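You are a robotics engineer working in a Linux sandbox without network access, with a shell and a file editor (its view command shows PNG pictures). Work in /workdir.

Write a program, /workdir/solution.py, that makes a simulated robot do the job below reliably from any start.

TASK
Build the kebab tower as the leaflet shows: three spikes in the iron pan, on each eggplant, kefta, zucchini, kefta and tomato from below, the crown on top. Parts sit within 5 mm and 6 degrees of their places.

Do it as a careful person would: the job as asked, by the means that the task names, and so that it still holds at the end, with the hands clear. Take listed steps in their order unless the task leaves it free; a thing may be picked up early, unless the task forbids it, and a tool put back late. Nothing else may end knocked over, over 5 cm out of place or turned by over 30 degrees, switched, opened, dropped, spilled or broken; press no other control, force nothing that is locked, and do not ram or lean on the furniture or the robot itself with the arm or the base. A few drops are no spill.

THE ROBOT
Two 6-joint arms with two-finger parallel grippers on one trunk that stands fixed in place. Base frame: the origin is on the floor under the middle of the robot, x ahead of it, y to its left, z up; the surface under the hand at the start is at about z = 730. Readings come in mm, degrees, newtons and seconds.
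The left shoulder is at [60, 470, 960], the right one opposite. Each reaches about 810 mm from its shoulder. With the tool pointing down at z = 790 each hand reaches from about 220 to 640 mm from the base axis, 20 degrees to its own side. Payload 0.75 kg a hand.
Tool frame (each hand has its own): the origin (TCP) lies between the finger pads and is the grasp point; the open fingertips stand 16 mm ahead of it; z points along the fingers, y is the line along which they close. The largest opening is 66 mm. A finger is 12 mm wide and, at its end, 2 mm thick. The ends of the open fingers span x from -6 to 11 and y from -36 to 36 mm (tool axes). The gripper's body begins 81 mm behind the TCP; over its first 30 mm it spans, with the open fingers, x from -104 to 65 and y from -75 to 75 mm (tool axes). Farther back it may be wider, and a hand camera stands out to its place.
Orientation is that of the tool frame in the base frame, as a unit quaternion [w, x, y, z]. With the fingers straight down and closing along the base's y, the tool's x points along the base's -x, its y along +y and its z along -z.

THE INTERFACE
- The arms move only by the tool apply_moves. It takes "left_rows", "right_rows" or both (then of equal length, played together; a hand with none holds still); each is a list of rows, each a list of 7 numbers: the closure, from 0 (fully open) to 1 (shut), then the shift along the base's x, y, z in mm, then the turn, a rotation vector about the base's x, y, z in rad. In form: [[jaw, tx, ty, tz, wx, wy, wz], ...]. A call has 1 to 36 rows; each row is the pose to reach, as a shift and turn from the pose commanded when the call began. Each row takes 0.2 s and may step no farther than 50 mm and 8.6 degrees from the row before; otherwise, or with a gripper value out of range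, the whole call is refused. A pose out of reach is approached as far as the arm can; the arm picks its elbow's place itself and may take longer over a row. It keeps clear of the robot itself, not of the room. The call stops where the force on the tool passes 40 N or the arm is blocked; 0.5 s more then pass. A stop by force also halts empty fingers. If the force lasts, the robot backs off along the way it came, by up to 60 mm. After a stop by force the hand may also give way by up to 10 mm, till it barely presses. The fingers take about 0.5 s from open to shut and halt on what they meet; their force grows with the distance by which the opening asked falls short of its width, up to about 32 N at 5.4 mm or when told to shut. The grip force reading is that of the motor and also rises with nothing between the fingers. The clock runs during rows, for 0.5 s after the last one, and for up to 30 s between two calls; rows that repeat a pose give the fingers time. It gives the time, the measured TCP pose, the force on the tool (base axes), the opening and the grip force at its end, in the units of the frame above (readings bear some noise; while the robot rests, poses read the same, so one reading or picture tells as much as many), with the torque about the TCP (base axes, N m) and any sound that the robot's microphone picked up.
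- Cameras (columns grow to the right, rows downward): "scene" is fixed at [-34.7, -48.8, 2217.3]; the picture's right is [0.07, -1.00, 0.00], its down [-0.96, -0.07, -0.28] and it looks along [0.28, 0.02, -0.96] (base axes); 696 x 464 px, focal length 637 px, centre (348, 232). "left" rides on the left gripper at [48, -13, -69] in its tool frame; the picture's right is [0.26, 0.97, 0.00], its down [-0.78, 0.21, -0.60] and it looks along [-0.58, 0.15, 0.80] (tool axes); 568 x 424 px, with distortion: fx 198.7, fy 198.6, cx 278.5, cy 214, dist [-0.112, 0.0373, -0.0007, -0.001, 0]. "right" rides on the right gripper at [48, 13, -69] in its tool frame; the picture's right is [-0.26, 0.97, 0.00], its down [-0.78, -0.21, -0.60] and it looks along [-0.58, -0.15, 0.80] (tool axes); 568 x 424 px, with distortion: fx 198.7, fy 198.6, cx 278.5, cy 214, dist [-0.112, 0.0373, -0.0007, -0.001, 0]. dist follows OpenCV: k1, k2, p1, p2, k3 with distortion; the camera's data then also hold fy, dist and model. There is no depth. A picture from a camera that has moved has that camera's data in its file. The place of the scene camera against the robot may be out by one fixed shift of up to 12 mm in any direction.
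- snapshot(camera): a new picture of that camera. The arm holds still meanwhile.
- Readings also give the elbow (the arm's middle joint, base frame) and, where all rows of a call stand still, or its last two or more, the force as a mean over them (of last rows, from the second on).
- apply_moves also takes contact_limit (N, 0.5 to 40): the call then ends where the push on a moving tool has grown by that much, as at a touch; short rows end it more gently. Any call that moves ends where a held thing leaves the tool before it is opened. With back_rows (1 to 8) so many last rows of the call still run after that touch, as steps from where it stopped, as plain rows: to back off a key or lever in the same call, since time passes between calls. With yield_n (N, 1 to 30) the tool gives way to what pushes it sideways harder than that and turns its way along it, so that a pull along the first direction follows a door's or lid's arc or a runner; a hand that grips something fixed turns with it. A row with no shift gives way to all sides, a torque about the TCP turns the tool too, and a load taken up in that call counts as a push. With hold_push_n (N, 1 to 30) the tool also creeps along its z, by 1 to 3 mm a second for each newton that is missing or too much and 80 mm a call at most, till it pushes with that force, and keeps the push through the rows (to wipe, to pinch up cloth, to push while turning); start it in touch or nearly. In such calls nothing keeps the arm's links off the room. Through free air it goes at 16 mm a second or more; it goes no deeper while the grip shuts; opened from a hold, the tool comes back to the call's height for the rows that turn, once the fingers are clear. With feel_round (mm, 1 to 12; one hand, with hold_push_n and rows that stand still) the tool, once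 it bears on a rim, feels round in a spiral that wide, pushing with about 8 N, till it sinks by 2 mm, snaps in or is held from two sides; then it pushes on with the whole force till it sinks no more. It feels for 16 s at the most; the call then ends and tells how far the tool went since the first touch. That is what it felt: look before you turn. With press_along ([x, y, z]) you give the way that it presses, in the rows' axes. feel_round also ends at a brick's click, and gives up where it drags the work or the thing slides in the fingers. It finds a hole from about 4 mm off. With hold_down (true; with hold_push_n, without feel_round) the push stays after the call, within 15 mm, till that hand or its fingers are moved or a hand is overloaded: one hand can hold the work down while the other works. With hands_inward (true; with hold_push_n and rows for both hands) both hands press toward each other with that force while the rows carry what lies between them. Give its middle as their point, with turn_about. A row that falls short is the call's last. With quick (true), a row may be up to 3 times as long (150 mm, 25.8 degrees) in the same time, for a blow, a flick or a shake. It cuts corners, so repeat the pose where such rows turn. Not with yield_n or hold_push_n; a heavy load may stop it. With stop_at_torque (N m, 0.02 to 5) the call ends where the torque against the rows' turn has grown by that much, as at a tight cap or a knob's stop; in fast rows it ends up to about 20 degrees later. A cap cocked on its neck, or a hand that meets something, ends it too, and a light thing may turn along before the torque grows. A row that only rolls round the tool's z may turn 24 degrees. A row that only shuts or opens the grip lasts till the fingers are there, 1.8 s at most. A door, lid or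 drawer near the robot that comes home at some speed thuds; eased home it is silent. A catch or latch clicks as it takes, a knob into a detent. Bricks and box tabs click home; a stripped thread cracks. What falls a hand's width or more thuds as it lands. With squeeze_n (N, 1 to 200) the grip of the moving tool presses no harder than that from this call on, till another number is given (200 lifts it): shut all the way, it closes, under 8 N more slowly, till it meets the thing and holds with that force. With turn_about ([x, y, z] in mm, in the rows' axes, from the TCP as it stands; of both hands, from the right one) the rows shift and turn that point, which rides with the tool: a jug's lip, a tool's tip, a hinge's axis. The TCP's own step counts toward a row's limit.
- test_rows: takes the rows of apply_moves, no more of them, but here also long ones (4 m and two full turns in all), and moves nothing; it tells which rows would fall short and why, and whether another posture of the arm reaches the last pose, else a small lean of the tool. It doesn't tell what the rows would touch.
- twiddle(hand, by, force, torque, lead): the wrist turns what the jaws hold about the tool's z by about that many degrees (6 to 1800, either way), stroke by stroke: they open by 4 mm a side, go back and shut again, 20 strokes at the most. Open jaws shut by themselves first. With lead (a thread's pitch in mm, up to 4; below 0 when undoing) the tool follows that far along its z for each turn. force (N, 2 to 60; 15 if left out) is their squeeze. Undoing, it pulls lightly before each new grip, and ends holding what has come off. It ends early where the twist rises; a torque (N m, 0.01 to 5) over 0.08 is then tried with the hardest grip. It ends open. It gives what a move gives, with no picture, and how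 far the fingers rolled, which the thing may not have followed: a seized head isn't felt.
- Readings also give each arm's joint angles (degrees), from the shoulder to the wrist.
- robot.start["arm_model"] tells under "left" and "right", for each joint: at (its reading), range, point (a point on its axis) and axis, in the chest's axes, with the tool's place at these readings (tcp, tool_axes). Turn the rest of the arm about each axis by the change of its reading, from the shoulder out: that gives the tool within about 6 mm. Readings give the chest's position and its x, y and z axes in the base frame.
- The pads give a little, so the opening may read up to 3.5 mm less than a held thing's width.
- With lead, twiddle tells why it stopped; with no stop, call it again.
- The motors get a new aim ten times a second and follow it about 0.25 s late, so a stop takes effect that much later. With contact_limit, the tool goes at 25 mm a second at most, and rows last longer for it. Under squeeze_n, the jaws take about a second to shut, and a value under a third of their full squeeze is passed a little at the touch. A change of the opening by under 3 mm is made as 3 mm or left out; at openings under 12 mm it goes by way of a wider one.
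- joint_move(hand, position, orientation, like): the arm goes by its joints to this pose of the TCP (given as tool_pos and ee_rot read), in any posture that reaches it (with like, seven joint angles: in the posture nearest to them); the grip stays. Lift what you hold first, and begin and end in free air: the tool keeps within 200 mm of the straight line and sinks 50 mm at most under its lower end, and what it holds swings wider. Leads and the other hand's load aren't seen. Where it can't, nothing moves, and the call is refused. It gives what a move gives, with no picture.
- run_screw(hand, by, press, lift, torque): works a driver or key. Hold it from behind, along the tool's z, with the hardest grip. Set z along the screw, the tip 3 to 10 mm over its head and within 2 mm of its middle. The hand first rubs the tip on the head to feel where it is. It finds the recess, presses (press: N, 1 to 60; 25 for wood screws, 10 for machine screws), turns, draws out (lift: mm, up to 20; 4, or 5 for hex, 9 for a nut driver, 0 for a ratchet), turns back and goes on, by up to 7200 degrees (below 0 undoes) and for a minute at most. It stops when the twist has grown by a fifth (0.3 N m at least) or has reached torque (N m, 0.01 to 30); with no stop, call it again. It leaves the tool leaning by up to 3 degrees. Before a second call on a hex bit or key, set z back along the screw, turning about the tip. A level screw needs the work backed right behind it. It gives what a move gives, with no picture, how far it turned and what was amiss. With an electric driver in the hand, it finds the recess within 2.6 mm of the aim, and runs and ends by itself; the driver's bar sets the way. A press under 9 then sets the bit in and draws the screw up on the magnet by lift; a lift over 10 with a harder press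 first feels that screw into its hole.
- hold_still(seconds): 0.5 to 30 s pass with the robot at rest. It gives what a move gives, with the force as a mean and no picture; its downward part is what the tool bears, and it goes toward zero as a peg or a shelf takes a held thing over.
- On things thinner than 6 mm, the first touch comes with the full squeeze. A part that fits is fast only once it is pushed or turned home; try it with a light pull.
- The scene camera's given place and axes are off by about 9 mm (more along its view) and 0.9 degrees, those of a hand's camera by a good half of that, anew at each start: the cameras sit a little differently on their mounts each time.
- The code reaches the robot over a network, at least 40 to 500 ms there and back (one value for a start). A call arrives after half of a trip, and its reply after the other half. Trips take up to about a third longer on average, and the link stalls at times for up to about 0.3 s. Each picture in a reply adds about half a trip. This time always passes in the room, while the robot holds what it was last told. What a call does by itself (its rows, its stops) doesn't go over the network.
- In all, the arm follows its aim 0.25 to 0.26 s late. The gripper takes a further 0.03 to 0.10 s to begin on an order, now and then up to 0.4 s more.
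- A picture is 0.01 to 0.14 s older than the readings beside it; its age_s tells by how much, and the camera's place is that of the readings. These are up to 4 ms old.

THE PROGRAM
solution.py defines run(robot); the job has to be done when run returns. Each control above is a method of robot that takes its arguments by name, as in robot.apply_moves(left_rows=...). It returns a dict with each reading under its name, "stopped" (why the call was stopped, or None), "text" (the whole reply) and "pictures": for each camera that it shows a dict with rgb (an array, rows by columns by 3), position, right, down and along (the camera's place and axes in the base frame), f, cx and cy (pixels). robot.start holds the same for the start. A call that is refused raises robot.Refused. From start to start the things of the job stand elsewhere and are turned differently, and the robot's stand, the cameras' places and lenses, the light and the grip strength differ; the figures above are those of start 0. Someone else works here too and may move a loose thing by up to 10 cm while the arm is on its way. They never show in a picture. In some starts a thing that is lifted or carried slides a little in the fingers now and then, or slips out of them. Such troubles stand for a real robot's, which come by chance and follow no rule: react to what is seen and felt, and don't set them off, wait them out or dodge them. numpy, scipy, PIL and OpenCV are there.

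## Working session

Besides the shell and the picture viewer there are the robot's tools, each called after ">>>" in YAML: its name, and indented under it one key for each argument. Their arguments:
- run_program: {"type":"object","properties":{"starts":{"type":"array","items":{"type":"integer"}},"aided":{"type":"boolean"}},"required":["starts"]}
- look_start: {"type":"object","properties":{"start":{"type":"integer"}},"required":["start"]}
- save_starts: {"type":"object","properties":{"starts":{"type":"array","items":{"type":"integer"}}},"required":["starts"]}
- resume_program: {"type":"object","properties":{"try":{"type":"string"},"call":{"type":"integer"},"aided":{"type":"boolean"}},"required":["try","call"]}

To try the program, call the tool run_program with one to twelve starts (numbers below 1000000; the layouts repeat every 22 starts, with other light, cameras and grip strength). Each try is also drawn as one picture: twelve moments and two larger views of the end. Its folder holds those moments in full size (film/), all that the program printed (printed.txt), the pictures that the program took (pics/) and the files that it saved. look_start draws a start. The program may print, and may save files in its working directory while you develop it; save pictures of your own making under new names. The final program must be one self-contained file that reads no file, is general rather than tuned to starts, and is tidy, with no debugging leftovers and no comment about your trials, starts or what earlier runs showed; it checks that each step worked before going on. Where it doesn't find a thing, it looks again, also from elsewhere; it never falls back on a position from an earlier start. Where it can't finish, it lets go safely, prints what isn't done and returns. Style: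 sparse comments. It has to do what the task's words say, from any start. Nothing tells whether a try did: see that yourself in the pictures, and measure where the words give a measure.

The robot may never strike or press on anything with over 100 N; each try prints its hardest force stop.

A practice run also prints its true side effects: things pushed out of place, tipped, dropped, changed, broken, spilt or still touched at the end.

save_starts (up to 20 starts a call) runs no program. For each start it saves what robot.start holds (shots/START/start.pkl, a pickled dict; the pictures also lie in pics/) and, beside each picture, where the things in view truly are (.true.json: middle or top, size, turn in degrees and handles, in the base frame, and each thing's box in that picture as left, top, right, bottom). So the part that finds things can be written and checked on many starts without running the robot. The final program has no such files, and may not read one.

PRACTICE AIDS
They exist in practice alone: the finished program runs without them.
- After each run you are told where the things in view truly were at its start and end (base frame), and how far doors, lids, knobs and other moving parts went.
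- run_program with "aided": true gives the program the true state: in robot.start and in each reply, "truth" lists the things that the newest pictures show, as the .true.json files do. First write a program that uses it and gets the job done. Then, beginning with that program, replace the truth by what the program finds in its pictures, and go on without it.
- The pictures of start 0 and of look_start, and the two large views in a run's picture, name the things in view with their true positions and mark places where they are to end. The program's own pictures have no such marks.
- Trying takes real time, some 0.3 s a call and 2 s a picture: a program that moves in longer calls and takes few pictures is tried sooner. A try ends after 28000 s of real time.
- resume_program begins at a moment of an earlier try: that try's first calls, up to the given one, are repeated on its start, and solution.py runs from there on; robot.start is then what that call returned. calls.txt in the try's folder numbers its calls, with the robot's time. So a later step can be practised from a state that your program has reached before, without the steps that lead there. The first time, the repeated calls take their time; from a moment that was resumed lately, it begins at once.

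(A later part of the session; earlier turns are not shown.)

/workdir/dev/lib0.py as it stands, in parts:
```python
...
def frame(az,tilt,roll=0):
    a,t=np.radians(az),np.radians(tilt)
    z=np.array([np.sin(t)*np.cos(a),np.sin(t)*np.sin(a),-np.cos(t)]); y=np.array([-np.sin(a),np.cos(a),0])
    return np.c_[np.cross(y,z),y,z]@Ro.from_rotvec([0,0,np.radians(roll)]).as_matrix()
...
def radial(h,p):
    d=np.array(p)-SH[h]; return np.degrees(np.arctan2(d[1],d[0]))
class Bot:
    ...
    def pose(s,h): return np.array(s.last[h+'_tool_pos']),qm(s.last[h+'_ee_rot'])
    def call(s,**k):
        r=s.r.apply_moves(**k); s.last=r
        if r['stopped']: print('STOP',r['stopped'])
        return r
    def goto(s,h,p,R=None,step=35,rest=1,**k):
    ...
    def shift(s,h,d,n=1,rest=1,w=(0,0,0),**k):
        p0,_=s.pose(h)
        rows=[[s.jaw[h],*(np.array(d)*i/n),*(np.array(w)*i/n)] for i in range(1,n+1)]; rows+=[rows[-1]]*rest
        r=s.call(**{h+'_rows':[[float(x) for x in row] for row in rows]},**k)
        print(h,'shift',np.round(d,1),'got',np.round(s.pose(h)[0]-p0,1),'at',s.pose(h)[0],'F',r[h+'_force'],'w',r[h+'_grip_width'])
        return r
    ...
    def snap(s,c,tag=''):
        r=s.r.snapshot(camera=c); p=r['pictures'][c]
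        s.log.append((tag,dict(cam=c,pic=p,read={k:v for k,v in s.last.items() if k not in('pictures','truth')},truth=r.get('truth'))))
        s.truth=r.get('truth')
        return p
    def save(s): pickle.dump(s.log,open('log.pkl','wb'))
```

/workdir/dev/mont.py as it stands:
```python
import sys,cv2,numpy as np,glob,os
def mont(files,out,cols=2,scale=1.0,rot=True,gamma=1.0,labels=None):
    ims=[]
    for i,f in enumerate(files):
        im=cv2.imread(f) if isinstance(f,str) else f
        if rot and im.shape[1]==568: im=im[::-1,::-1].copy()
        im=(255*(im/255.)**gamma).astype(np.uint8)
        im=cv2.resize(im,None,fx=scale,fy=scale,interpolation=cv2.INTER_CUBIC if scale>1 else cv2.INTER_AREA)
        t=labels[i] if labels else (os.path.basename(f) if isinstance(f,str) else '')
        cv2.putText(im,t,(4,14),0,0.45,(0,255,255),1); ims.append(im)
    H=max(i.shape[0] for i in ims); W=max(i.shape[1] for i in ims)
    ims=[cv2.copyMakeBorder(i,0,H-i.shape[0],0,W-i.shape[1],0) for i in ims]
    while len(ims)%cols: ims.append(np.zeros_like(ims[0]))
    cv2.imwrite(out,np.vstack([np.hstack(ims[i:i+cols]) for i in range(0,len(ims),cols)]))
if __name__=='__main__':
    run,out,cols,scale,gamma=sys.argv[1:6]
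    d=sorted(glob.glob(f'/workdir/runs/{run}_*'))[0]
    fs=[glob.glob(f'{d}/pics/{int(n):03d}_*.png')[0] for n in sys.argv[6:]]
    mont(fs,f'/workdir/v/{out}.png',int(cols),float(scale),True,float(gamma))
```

View /workdir/v/a.png

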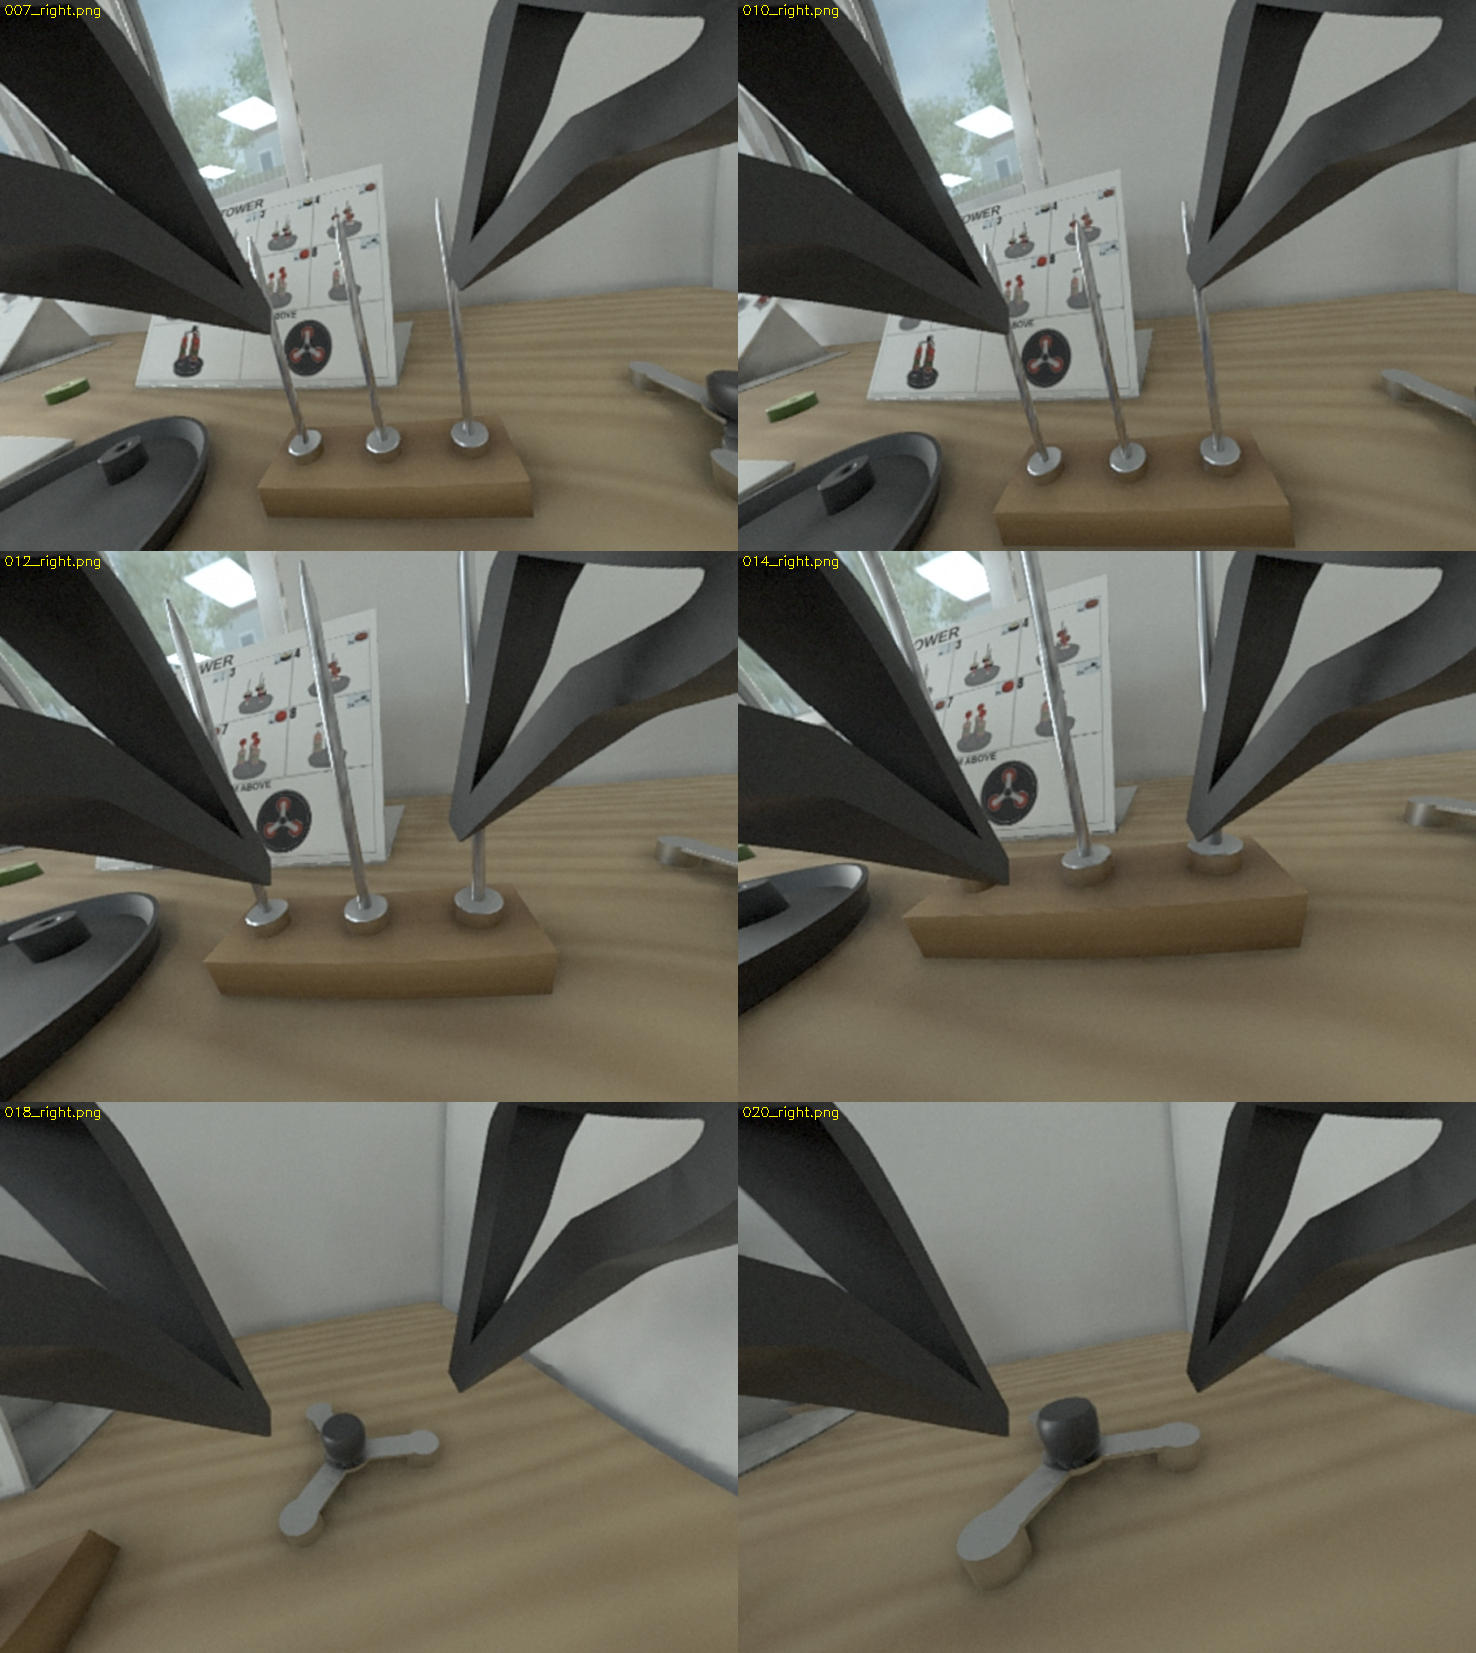

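View /workdir/v/b.png

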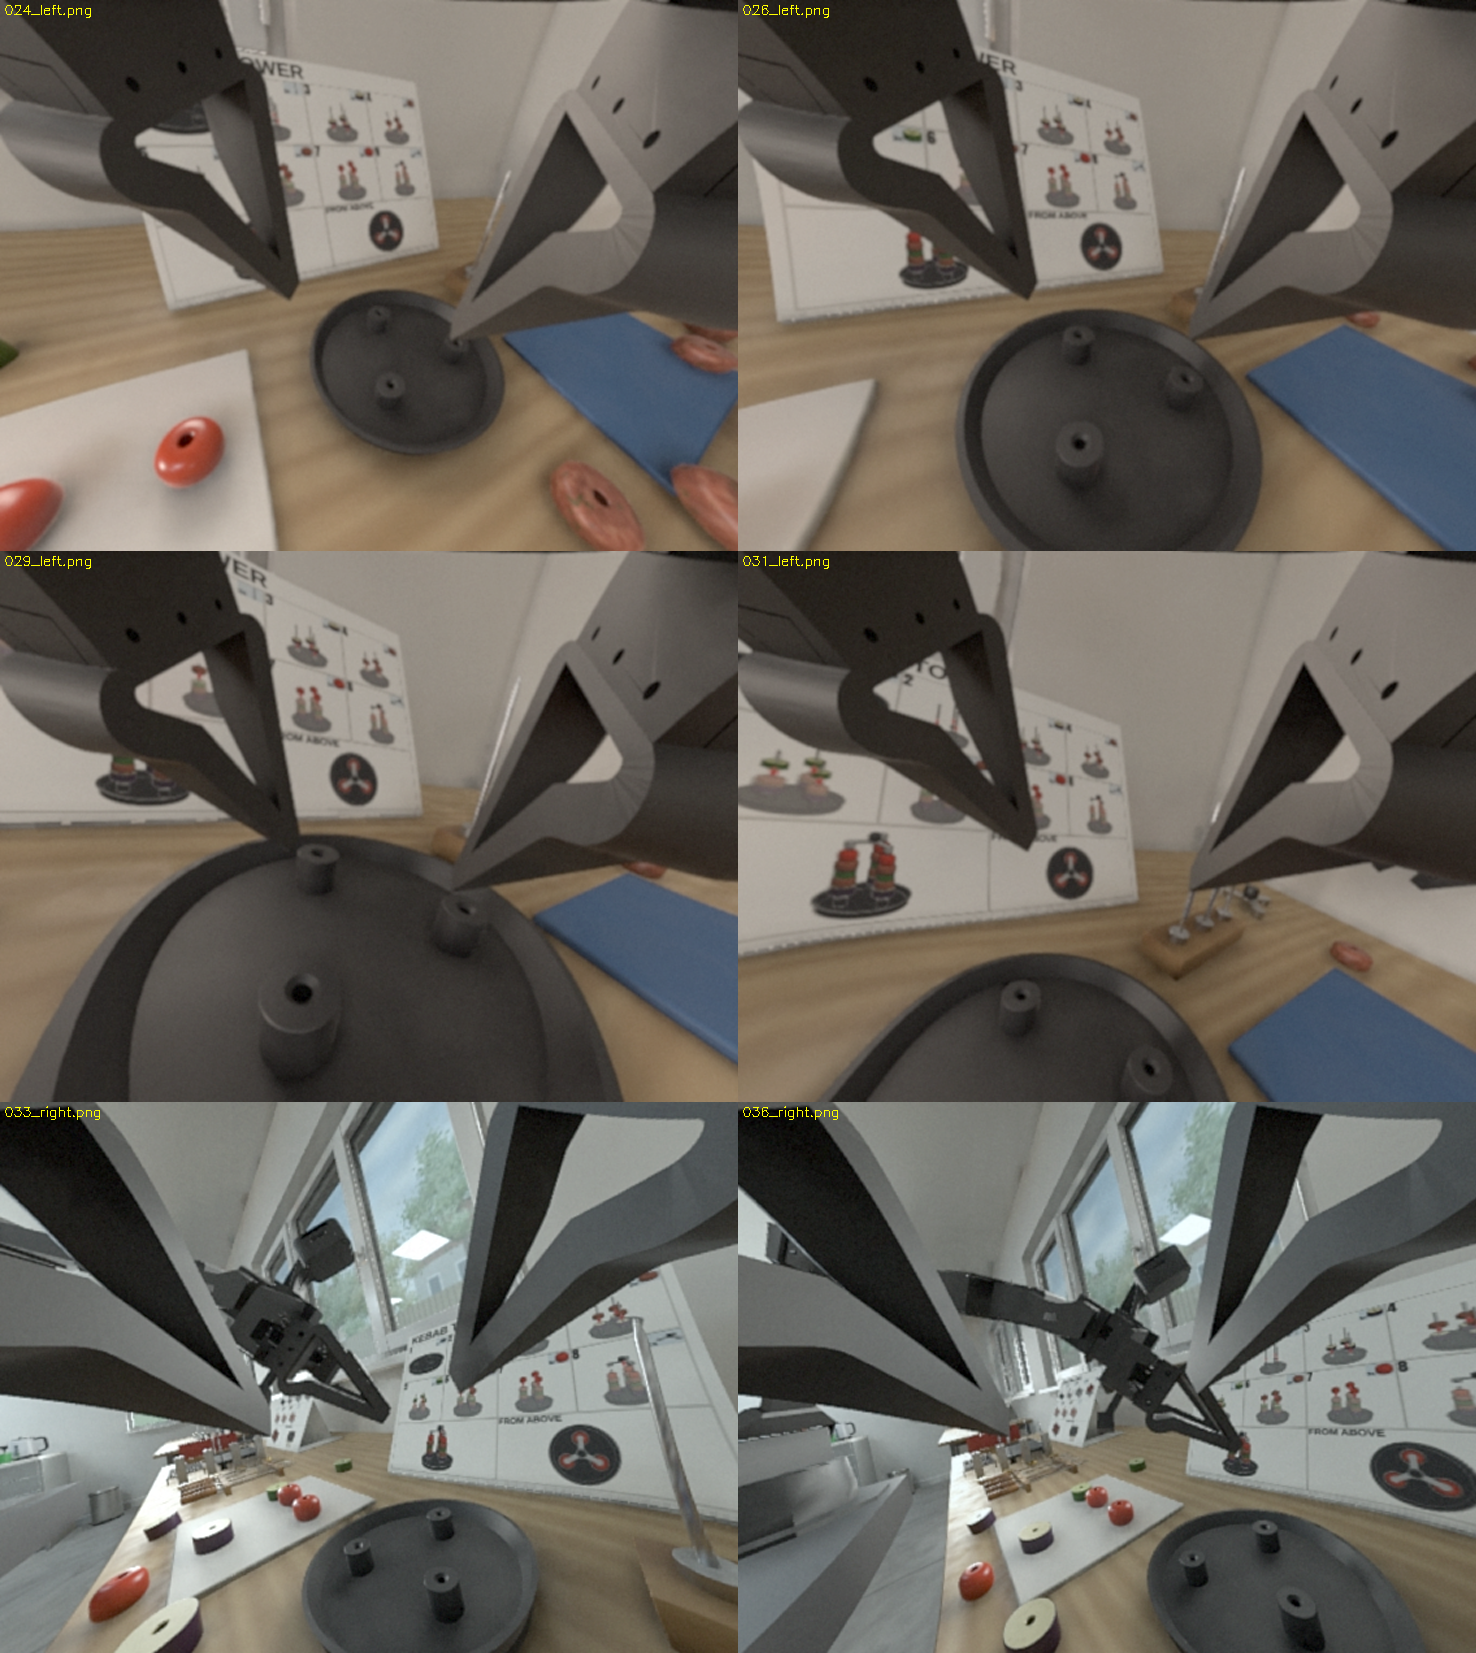

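View /workdir/v/c.png

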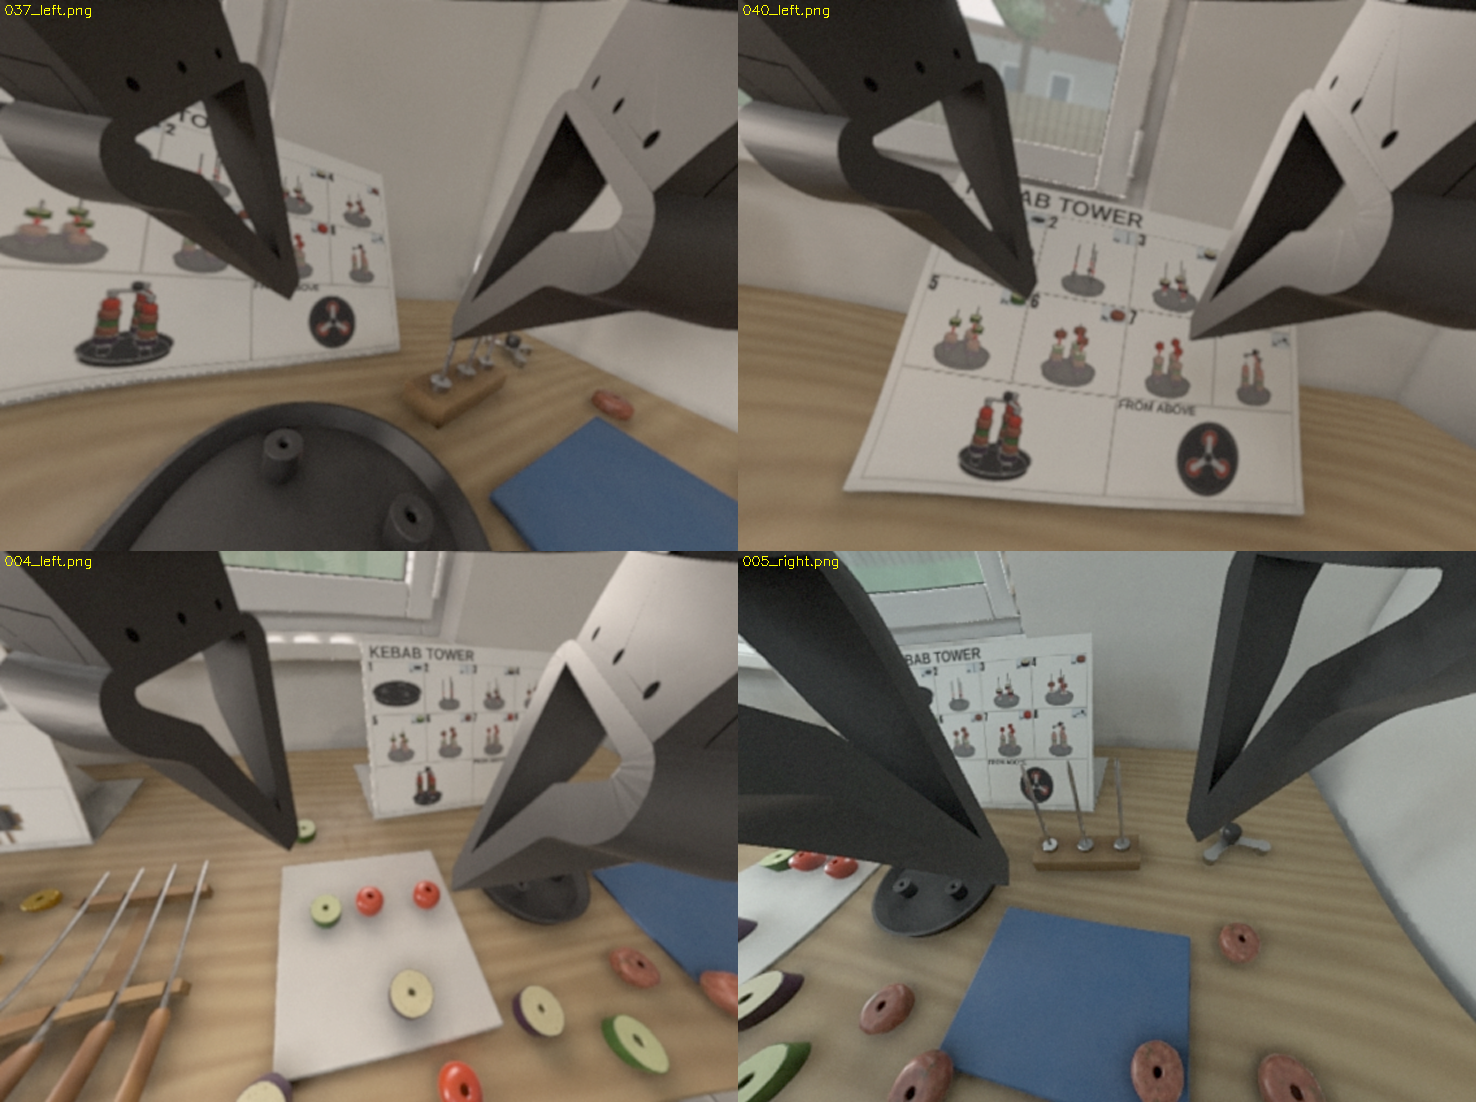

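```bash
cd /workdir; cat > dev/kin.py <<'EOF'
import numpy as np
from scipy.spatial.transform import Rotation as Ro
def rv(v): return Ro.from_rotvec(v).as_matrix()
def qm(q): return Ro.from_quat([q[1],q[2],q[3],q[0]]).as_matrix()
class Chain:
    def __init__(s,m,chest=(0,0,960)):
        k=[0,1,3,4,5,6]
        s.at=np.array(m['at'])[k]; s.pt=np.array(m['point'])[k]+chest; s.ax=np.array(m['axis'])[k]; s.ax/=np.linalg.norm(s.ax,axis=1)[:,None]
        s.tcp=np.array(m['tcp'])+chest; s.R=Ro.from_matrix(np.array(m['tool_axes']).T).as_matrix()
    def fk(s,q,full=False):
        R=np.eye(3); t=np.zeros(3); P=[];A=[]
        for j in range(6):
            P.append(R@s.pt[j]+t); A.append(R@s.ax[j])
            Rj=rv(s.ax[j]*np.radians(q[j]-s.at[j])); t=R@(s.pt[j]-Rj@s.pt[j])+t; R=R@Rj
        if full: return R@s.tcp+t,R@s.R,np.array(P),np.array(A)
        return R@s.tcp+t,R@s.R
    def ik(s,p,R,q):
        q=np.array(q,float)
        for _ in range(30):
            p0,R0,P,A=s.fk(q,True)
            e=np.r_[p-p0,200*Ro.from_matrix(R@R0.T).as_rotvec()]
            J=np.vstack([np.cross(A,p0-P).T,200*A.T])
            d=np.linalg.solve(J.T@J+1e-2*np.eye(6),J.T@e); q+=np.degrees(np.clip(d,-.3,.3))
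            if np.abs(e).max()<1e-4: break
        return q
EOF
python3 - <<'EOF'
import sys; sys.path.insert(0,'dev')
from kin import *
import pickle,json,cv2
np.set_printoptions(precision=2,suppress=True,linewidth=200)
for s in [0,1,2]:
  d=pickle.load(open(f'shots/{s}/start.pkl','rb'))
  for h in ['left','right']:
    c=Chain(d['arm_model'][h]); p,R,P,A=c.fk(np.zeros(6),True)
    print(h,p,R.T.ravel()); print(P.ravel()); print(A.ravel())
from scipy.optimize import least_squares
for s in range(20):
  d=pickle.load(open(f'shots/{s}/start.pkl','rb'))
  for h in ['left','right','scene']:
    pic=d['pictures'][h]; t=json.load(open(f'shots/{s}/pics/000_{h}.true.json'))['things']
    H,W=pic['rgb'].shape[:2]
    t=[x for x in t if 'box' in x and x['size'][0]<50 and x['size'][2]<50 and min(x['box'][:2])>2 and x['box'][2]<W-3 and x['box'][3]<H-3]
    X=np.array([x['centre'] for x in t]); U=np.array([[(x['box'][0]+x['box'][2])/2,(x['box'][1]+x['box'][3])/2] for x in t])
    Rc=np.array([pic['right'],pic['down'],pic['along']]).T; C=pic['position']
    K=np.array([[pic['f'],0,pic['cx']],[0,pic.get('fy',pic['f']),pic['cy']],[0,0,1]]); D=np.array(pic.get('dist',np.zeros(5)),float)
    if h=='scene': 
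        if s==0: print(set(x['foot_top_z'][0] for x in t))
        continue
    Rt=qm(d[h+'_ee_rot']); pt=np.array(d[h+'_tool_pos'])
    def f(x):
        R=rv(x[:3])@Rc; Y=(X-C-x[3:])@R
        return (cv2.projectPoints(Y,np.zeros(3),np.zeros(3),K,D)[0][:,0]-U).ravel()
    if len(t)<4: continue
    r=least_squares(f,np.zeros(6),loss='soft_l1',x_scale=[.01]*3+[1]*3)
    print(s,h,len(t),'rot',np.degrees(r.x[:3]),'pos',r.x[3:],'res',np.median(abs(r.fun)).round(1),'camtool',Rt.T@(C-pt),(Rt.T@Rc)[:,2],pic['f'],pic['cx'],pic['dist'][0])
EOF
python3 -c "
import sys; sys.path.insert(0,'dev')
from mont import *
mont([f'shots/{s}/pics/000_{h}.png' for s in range(1,11) for h in ('left','right')],'v/a.png',4,0.65,True,0.7,[f'{s}{h}' for s in range(1,11) for h in 'LR'])"
```

```text
left [ 119.48  470.   1759.71] [ 1. -0.  0.  0.  1.  0. -0. -0.  1.]
[  60.    470.    911.9    60.    470.    960.    119.55  469.94 1259.95  119.53  470.01 1459.9   119.51  470.   1559.98  119.55  470.04 1664.7 ]
[ 0.  0. -1.  0.  1.  0.  0.  1.  0. -0.  0. -1. -0.  1.  0. -0.  0. -1.]
right [ 119.43 -470.07 1759.71] [ 1.  0.  0. -0.  1. -0. -0.  0.  1.]
[  60.   -470.    912.     60.   -470.    960.    119.56 -469.98 1260.04  119.61 -470.   1459.96  119.58 -470.03 1559.98  119.49 -470.02 1664.69]
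[ 0.  0.  1. -0.  1.  0. -0.  1.  0.  0. -0.  1. -0.  1. -0. -0.  0.  1.]
left [ 119.52  469.96 1759.72] [ 1. -0.  0.  0.  1.  0. -0. -0.  1.]
[  60.    470.    911.9    60.    470.    960.    119.6   470.02 1259.99  119.61  470.03 1459.96  119.56  469.96 1560.    119.58  469.97 1664.71]
[ 0.  0. -1.  0.  1.  0.  0.  1. -0.  0. -0. -1. -0.  1.  0. -0.  0. -1.]
right [ 119.43 -469.98 1759.74] [ 1.  0.  0. -0.  1.  0. -0. -0.  1.]
[  60.   -470.    912.     60.   -470.    960.    119.5  -470.02 1259.99  119.52 -470.   1459.99  119.54 -470.03 1560.02  119.51 -470.   1664.73]
[ 0.  0.  1. -0.  1.  0. -0.  1.  0.  0. -0.  1.  0.  1.  0. -0. -0.  1.]
left [ 119.53  469.99 1759.75] [ 1. -0.  0.  0.  1.  0. -0. -0.  1.]
[  60.    470.    911.9    60.    470.    960.    119.56  469.96 1260.03  119.61  470.06 1460.04  119.6   470.04 1560.03  119.65  470.01 1664.74]
[ 0.  0. -1.  0.  1.  0.  0.  1. -0.  0. -0. -1. -0.  1.  0.  0.  0. -1.]
right [ 119.51 -469.97 1759.74] [ 1.  0.  0. -0.  1.  0. -0. -0.  1.]
[  60.   -470.    912.     60.   -470.    960.    119.53 -470.04 1259.98  119.56 -469.97 1459.97  119.56 -470.03 1560.    119.56 -469.96 1664.72]
[ 0.  0.  1.  0.  1.  0.  0.  1.  0.  0.  0.  1.  0.  1.  0.  0. -0.  1.]
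0 left 5 rot [ 1.76 -0.2   4.07] pos [  1.24 -16.75   3.6 ] res 0.1 camtool [ 48.78 -13.66 -69.09] [-0.58  0.15  0.8 ] 198.7 278.5 -0.112
0 right 10 rot [-0.09 -0.67  0.88] pos [ -6.68  -4.84 -11.95] res 0.4 camtool [ 47.78  13.2  -70.11] [-0.58 -0.15  0.8 ] 198.7 278.5 -0.112
{728.0, 730.0, 738.0, 725.0}
1 right 9 rot [-0.37 -0.17  4.04] pos [ 1.29 -3.25 -5.08] res 0.4 camtool [ 47.48  12.74 -70.18] [-0.58 -0.15  0.8 ] 198.7 278.5 -0.112
2 left 6 rot [ 2.87 -0.45 -4.1 ] pos [ 2.2  -2.88  1.58] res 0.2 camtool [ 49.33 -12.05 -68.51] [-0.58  0.15  0.8 ] 198.7 278.5 -0.112
2 right 8 rot [-0.11 -1.03  1.79] pos [-7.65  1.28  5.56] res 0.2 camtool [ 47.26  12.81 -70.46] [-0.58 -0.15  0.8 ] 198.7 278.5 -0.112
3 left 8 rot [-0.02  1.67  4.39] pos [-9.31  0.06  5.54] res 0.2 camtool [ 46.   -13.46 -68.8 ] [-0.58  0.15  0.8 ] 198.7 278.5 -0.112
3 right 7 rot [3.3  2.17 1.03] pos [ 5.45 -5.49  0.83] res 0.3 camtool [ 48.39  12.58 -70.74] [-0.58 -0.16  0.8 ] 198.7 278.5 -0.112
4 left 8 rot [ 1.59 -2.51 -0.08] pos [-0.86 -3.2  -2.12] res 0.2 camtool [ 47.   -13.6  -68.88] [-0.58  0.15  0.8 ] 198.7 278.5 -0.112
4 right 6 rot [-0.82 -0.78  0.25] pos [ 1.61  2.99 -5.99] res 0.4 camtool [ 48.01  12.64 -70.47] [-0.58 -0.15  0.8 ] 198.7 278.5 -0.112
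5 left 4 rot [-1.12  1.47  3.01] pos [ 6.53 -3.9  -0.79] res 0.3 camtool [ 49.44 -11.79 -68.49] [-0.58  0.15  0.8 ] 198.7 278.5 -0.112
5 right 8 rot [-1.31 -0.83  1.04] pos [-3.79  0.    7.73] res 0.2 camtool [ 47.18  12.9  -70.31] [-0.58 -0.15  0.8 ] 198.7 278.5 -0.112
6 left 6 rot [-1.12  2.37  0.71] pos [-2.87  1.77 -8.33] res 0.2 camtool [ 46.37 -12.26 -68.4 ] [-0.58  0.15  0.8 ] 198.7 278.5 -0.112
6 right 9 rot [ 0.73 -0.08 -1.69] pos [-9.42  3.56 -2.85] res 0.2 camtool [ 48.06  12.14 -70.47] [-0.58 -0.15  0.8 ] 198.7 278.5 -0.112
7 left 8 rot [-2.89  2.59  0.32] pos [-5.44  2.54  3.3 ] res 0.2 camtool [ 46.53 -13.36 -68.6 ] [-0.58  0.16  0.8 ] 198.7 278.5 -0.112
7 right 8 rot [-3.53  0.25  1.47] pos [15.01 -4.81 -4.39] res 0.3 camtool [ 48.51  12.51 -70.39] [-0.58 -0.15  0.8 ] 198.7 278.5 -0.112
8 left 5 rot [-2.36  0.14  0.25] pos [ 6.61 -2.68 -3.51] res 0.3 camtool [ 48.44 -11.11 -68.44] [-0.58  0.15  0.8 ] 198.7 278.5 -0.112
8 right 11 rot [-0.52 -2.43  1.53] pos [-9.86  6.36 -4.89] res 0.4 camtool [ 47.21  12.6  -70.41] [-0.58 -0.15  0.8 ] 198.7 278.5 -0.112
9 left 6 rot [ 1.85 -2.33  1.27] pos [-3.66 -3.11 -3.23] res 0.5 camtool [ 46.13 -13.06 -68.6 ] [-0.58  0.15  0.8 ] 198.7 278.5 -0.112
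9 right 10 rot [-0.18 -2.01 -1.79] pos [-2.52  9.21 -8.71] res 0.2 camtool [ 48.36  12.24 -70.57] [-0.58 -0.15  0.8 ] 198.7 278.5 -0.112
10 left 7 rot [ 3.75 -5.91 -0.29] pos [ 1.39 -6.73 -7.97] res 0.2 camtool [ 47.04 -11.16 -68.57] [-0.58  0.15  0.8 ] 198.7 278.5 -0.112
10 right 7 rot [ 3.3   1.49 -3.58] pos [-1.65  3.8  -2.87] res 0.4 camtool [ 47.37  12.19 -70.7 ] [-0.58 -0.15  0.8 ] 198.7 278.5 -0.112
11 left 6 rot [-1.6   3.06  1.86] pos [1.43 4.32 5.23] res 0.2 camtool [ 48.61 -11.78 -68.89] [-0.58  0.15  0.8 ] 198.7 278.5 -0.112
11 right 8 rot [ 3.61 -0.57 -3.6 ] pos [ 0.08  4.89 -9.27] res 0.3 camtool [ 47.3   13.03 -70.39] [-0.58 -0.15  0.8 ] 198.7 278.5 -0.112
12 left 6 rot [ 0.36 -0.45  1.08] pos [-9.3  -3.88 -2.56] res 0.3 camtool [ 47.71 -11.03 -68.78] [-0.58  0.15  0.8 ] 198.7 278.5 -0.112
12 right 8 rot [-1.44 -2.32  2.51] pos [ 0.04  5.29 -9.07] res 0.3 camtool [ 47.32  12.34 -70.98] [-0.58 -0.15  0.8 ] 198.7 278.5 -0.112
13 left 5 rot [ 4.85 -2.52 -0.71] pos [-3.03 -5.55 -6.05] res 0.2 camtool [ 46.87 -11.6  -69.05] [-0.58  0.15  0.8 ] 198.7 278.5 -0.112
13 right 8 rot [-3.03 -0.67  3.06] pos [ 3.81 -1.27 -7.01] res 0.3 camtool [ 47.7   12.53 -70.48] [-0.58 -0.15  0.8 ] 198.7 278.5 -0.112
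14 left 5 rot [2.94 1.75 0.56] pos [10.08  3.35 -9.94] res 0.3 camtool [ 48.67 -13.6  -68.66] [-0.58  0.16  0.8 ] 198.7 278.5 -0.112
14 right 11 rot [ 0.51 -2.27  0.97] pos [-12.81   9.01   2.52] res 0.3 camtool [ 47.78  13.4  -70.21] [-0.58 -0.15  0.8 ] 198.7 278.5 -0.112
15 left 6 rot [-1.62 -0.07 -5.  ] pos [-10.72  -0.08   7.73] res 0.2 camtool [ 47.57 -11.34 -68.72] [-0.58  0.15  0.8 ] 198.7 278.5 -0.112
15 right 8 rot [-0.71 -2.71  0.18] pos [-17.37   1.42  -4.  ] res 0.2 camtool [ 47.39  12.4  -70.4 ] [-0.58 -0.15  0.8 ] 198.7 278.5 -0.112
16 left 6 rot [ 0.21 -4.1   1.91] pos [ -8.16 -13.23   0.35] res 0.2 camtool [ 48.46 -13.81 -68.86] [-0.58  0.15  0.8 ] 198.7 278.5 -0.112
16 right 9 rot [0.05 0.63 3.11] pos [ 1.82 -3.76  5.45] res 0.3 camtool [ 48.01  12.95 -70.18] [-0.58 -0.15  0.8 ] 198.7 278.5 -0.112
17 left 7 rot [-1.95 -0.94  1.58] pos [-9.61 -6.67  2.8 ] res 0.2 camtool [ 46.63 -11.41 -68.55] [-0.57  0.15  0.8 ] 198.7 278.5 -0.112
17 right 7 rot [-2.68 -0.44  1.18] pos [ 3.26  4.4  -7.25] res 0.3 camtool [ 47.53  12.33 -70.68] [-0.57 -0.15  0.8 ] 198.7 278.5 -0.112
18 left 6 rot [-1.27  2.46 -0.22] pos [10.98  3.84 -0.01] res 0.4 camtool [ 48.96 -13.41 -68.75] [-0.58  0.15  0.8 ] 198.7 278.5 -0.112
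18 right 6 rot [ 0.79 -0.02 -0.35] pos [4.62 2.77 7.29] res 0.3 camtool [ 48.11  13.25 -69.88] [-0.58 -0.15  0.8 ] 198.7 278.5 -0.112
19 right 8 rot [ 1.97 -1.39 -3.69] pos [-9.96  3.6   4.07] res 0.2 camtool [ 47.91  13.08 -70.55] [-0.58 -0.15  0.8 ] 198.7 278.5 -0.112
```

View /workdir/v/a.png

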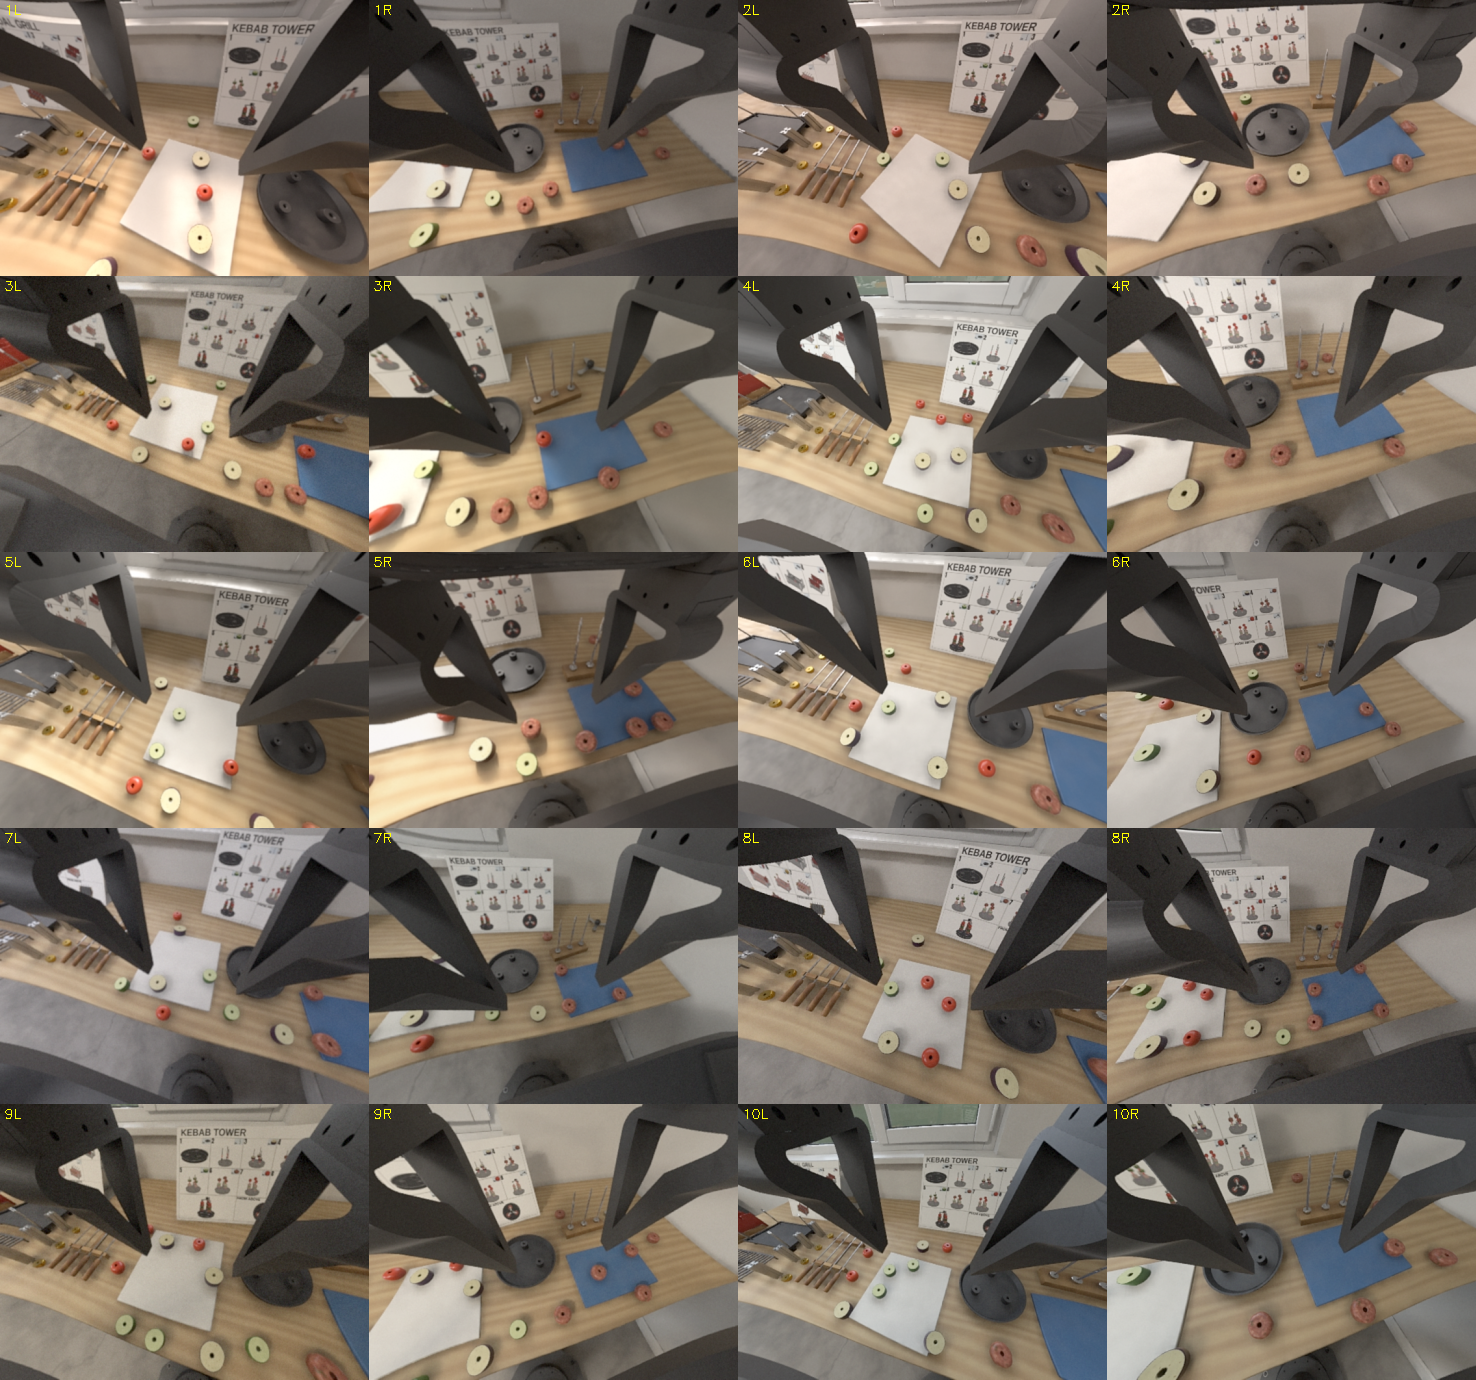

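```bash
cd /workdir; cat > solution.py <<'EOF'
import sys; sys.path.insert(0,'/workdir/dev')
from lib0 import *
def jm(b,h,p,R,like=None):
    q=Ro.from_matrix(R).as_quat(); k=dict(like=like) if like is not None else {}
    try: r=b.r.joint_move(hand=h,position=[float(x) for x in p],orientation=[float(q[3]),*map(float,q[:3])],**k)
    except b.r.Refused as e: print('refused',e); return
    b.last=r; p1,R1=b.pose(h)
    print(h,'jm',np.round(p,1),'err',np.round(p1-p,1),np.round(np.degrees(Ro.from_matrix(R1@R.T).as_rotvec()),1),'q',r[h+'_joint angles'],r['time'],r['stopped'])
    return r
def run(robot):
    b=Bot(robot); fr=[]
    try:
        b.goto('right',[300,-400,1000],frame(15,0))
        h='left'
        p=np.array([500.,10,925]); R=frame(radial(h,p),42)
        b.goto(h,[430,100,980],R)
        jm(b,h,p,R)
        c=p.copy(); a=np.radians(radial(h,p)); er=np.array([np.cos(a),np.sin(a),0]); et=np.array([-er[1],er[0],0]); ez=np.array([0,0,1.])
        for e in (ez,er,et):
            for s in [3]*5+[-3]*9+[3]*4:
                t=time.time(); b.shift(h,e*s,rest=1); c=c+e*s
                fr.append((h,c.copy(),R,{k:v for k,v in b.last.items() if k not in('pictures','truth')}))
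        b.call(left_rows=[[0,0,0,0,0,0,0]]*10); print(b.pose(h)[0])
        b.log.append(('friction',fr))
        for (x,y,z,da,t) in [(400,200,950,0,0),(400,200,950,30,0),(400,200,950,-30,0),(400,200,950,-60,0),(400,200,950,0,15),(400,200,950,0,30),(400,200,880,0,15),(400,200,880,0,0),(300,300,900,0,0),(300,300,900,40,0),(400,400,900,-20,0),(500,400,900,-40,0),(500,400,900,-60,20),(400,80,900,0,0),(400,80,900,40,10),(400,80,900,-40,10),(280,120,900,0,10),(280,120,900,40,25),(280,200,880,40,45),(280,300,820,40,45),(280,400,820,-30,45),(400,380,820,-30,45),(400,200,950,0,0)]:
            p=np.array([x,y,z],float); b.goto(h,p,frame(radial(h,p)+da,t)); b.snap(h)
    finally: b.save()
EOF
```

```text
(no output)
```

>>> run_program:
  starts: [0]
  aided: true

```text
start 0: the program ran to its end; ended at 113 s after 104 calls; force stops 0; side effects: none; picture: runs/005_start0/film.png
truly, at the start (base frame, mm): iron drip pan middle [496.0, 5.0, 745.0], turned -81.0 degrees; steel spike middle [571.0, -156.0, 820.0], turned -81.0 degrees; steel spike middle [579.0, -211.0, 820.0], turned -81.0 degrees; steel spike middle [588.0, -265.0, 820.0], turned -81.0 degrees; eggplant round middle [303.0, 396.0, 746.0], turned 58.0 degrees; eggplant round middle [320.0, 110.0, 741.0], turned -89.0 degrees; eggplant round middle [365.0, 247.0, 749.0], turned 28.0 degrees; kefta patty middle [293.0, -132.0, 746.0], turned 128.0 degrees; kefta patty middle [352.0, -449.0, 742.0], turned 75.0 degrees; kefta patty middle [333.0, -47.0, 742.0], turned -134.0 degrees; zucchini round middle [479.0, 328.0, 748.0], turned -91.0 degrees; zucchini round middle [635.0, 355.0, 740.0], turned -5.0 degrees; zucchini round middle [278.0, 25.0, 740.0], turned 161.0 degrees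; kefta patty middle [269.0, -271.0, 742.0], turned 27.0 degrees; kefta patty middle [473.0, -423.0, 742.0], turned -164.0 degrees; kefta patty middle [342.0, -338.0, 750.0], turned -169.0 degrees
truly, at the end (base frame, mm): iron drip pan middle [496.0, 5.0, 745.0], turned -81.0 degrees; steel spike middle [571.0, -156.0, 820.0], turned -81.0 degrees; steel spike middle [579.0, -211.0, 820.0], turned -81.0 degrees; steel spike middle [588.0, -265.0, 820.0], turned -81.0 degrees; eggplant round middle [303.0, 396.0, 746.0], turned 58.0 degrees; eggplant round middle [320.0, 110.0, 741.0], turned -89.0 degrees; eggplant round middle [365.0, 247.0, 749.0], turned 28.0 degrees; kefta patty middle [293.0, -132.0, 746.0], turned 128.0 degrees; kefta patty middle [352.0, -449.0, 742.0], turned 75.0 degrees; kefta patty middle [333.0, -47.0, 742.0], turned -134.0 degrees; zucchini round middle [479.0, 328.0, 748.0], turned -91.0 degrees; zucchini round middle [635.0, 355.0, 740.0], turned -5.0 degrees; zucchini round middle [278.0, 25.0, 740.0], turned 161.0 degrees; kefta patty middle [269.0, -271.0, 742.0], turned 27.0 degrees; kefta patty middle [473.0, -423.0, 742.0], turned -164.0 degrees; kefta patty middle [342.0, -338.0, 750.0], turned -169.0 degrees
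, 0.0, 87.9, 1.0, 75.3, -60.7]
left goto [400. 200. 950.] err [ 1.8 -0.2 -0.4] [ 1.7 -0.6  0.1] F [5.3, -4.4, -0.4] q [39.2, 8.9, 0.0, 101.4, -2.3, 55.5, 1.6]
left goto [400. 200. 950.] err [-0.9 -1.5  1.8] [-0.  -0.1  0. ] F [4.9, -5.7, 1.2] q [38.8, 1.2, 0.0, 115.2, -0.4, 33.6, 0.6]
left goto [400. 200. 880.] err [-4.   2.1  5.7] [-0.3 -0.7 -0.2] F [-4.7, 3.8, 0.7] q [38.6, 12.5, 0.0, 110.2, -0.3, 41.6, 0.1]
left goto [400. 200. 880.] err [ 0.1 -0.7 -0.7] [-0.1  0.1  0.2] F [-5.0, 3.7, -0.8] q [38.5, 22.1, 0.0, 95.0, 0.1, 63.1, 0.1]
left goto [300. 300. 900.] err [ 2.1 -1.8  0.4] [ 0.3  0.3 -0.1] F [4.5, -3.0, -0.3] q [35.4, -2.6, 0.0, 125.4, -0.1, 57.7, 0.0]
left goto [300. 300. 900.] err [ 0.7  2.2 -0.3] [ 0.6 -0.3  0.4] F [2.5, -1.5, -1.2] q [35.3, -3.3, 0.0, 126.3, -0.8, 57.1, 40.7]
left goto [400. 400. 900.] err [-4.1 -2.2  1.2] [-0.8  0.2  0.1] F [-5.2, 1.5, -1.1] q [11.6, 5.1, 0.0, 115.5, 0.9, 59.6, -20.5]
left goto [500. 400. 900.] err [ 0.1  2.  -2.9] [-0.5  0.6 -0.1] F [-8.0, 1.0, -0.6] q [8.6, 22.7, 0.0, 90.3, 0.5, 67.5, -40.9]
left goto [500. 400. 900.] err [ 3.2 -1.  -5.6] [-0.2  0.7 -0.1] F [8.5, 0.2, -1.7] q [0.9, 19.5, 0.0, 98.5, 22.4, 57.0, -79.6]
left goto [400.  80. 900.] err [-1.1  3.9  6. ] [ 1.3 -0.8 -0.9] F [-6.4, 6.0, -0.7] q [49.3, 35.4, 0.0, 67.0, -1.5, 78.1, -0.2]
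left goto [400.  80. 900.] err [  3.3  -1.5 -10.6] [1.7 0.3 0.8] F [6.8, -7.8, -1.2] q [51.6, 33.3, 0.0, 74.5, -8.2, 66.7, 46.2]
left goto [400.  80. 900.] err [-3.4 -0.6  9.2] [-0.7  2.2  0. ] F [-6.5, 6.0, -1.5] q [45.8, 30.7, 0.0, 75.3, 9.6, 68.0, -46.1]
left goto [280. 120. 900.] err [ 2.   1.1 -1.5] [ 0.7  0.  -0.1] F [3.4, -6.5, -0.7] q [57.7, 11.6, 0.0, 107.5, -0.4, 51.5, -0.1]
left goto [280. 120. 900.] err [ 1.2 -3.3  3.6] [ 0.5 -0.9 -0.1] F [1.6, -3.3, -1.0] q [67.2, 8.9, 0.0, 114.2, -29.0, 43.9, 67.8]
left goto [280. 200. 880.] err [-0.7  2.6  0.1] [0.2 0.1 0.2] F [2.1, -5.1, -3.4] q [71.5, 1.9, 0.0, 140.0, -74.7, 39.7, 122.2]
left goto [280. 300. 820.] err [ 1.3 -4.2  5.7] [-0.9 -0.8 -0.4] F [0.1, -0.8, 2.6] q [66.1, 7.5, 0.0, 154.1, -93.9, 41.4, 155.1]
left goto [280. 400. 820.] err [  1.3 -82.4   1.7] [-0.4 -0.6 40.8] F [1.7, -3.6, -4.5] q [59.5, 5.3, 0.0, 161.2, -114.6, 38.6, 162.9]
left goto [400. 380. 820.] err [-79.2 -37.1  -0.1] [ 1.6 -0.7 22.2] F [-2.7, 0.5, -1.7] q [30.8, 4.6, 0.0, 162.5, -166.9, 32.0, 173.4]
left goto [400. 200. 950.] err [ -62.4  112.5 -105.7] [-16.6 -29.9  12.7] F [0.2, -0.6, -0.6] q [33.4, -2.5, 0.0, 149.8, -98.6, 6.2, 104.8]
```

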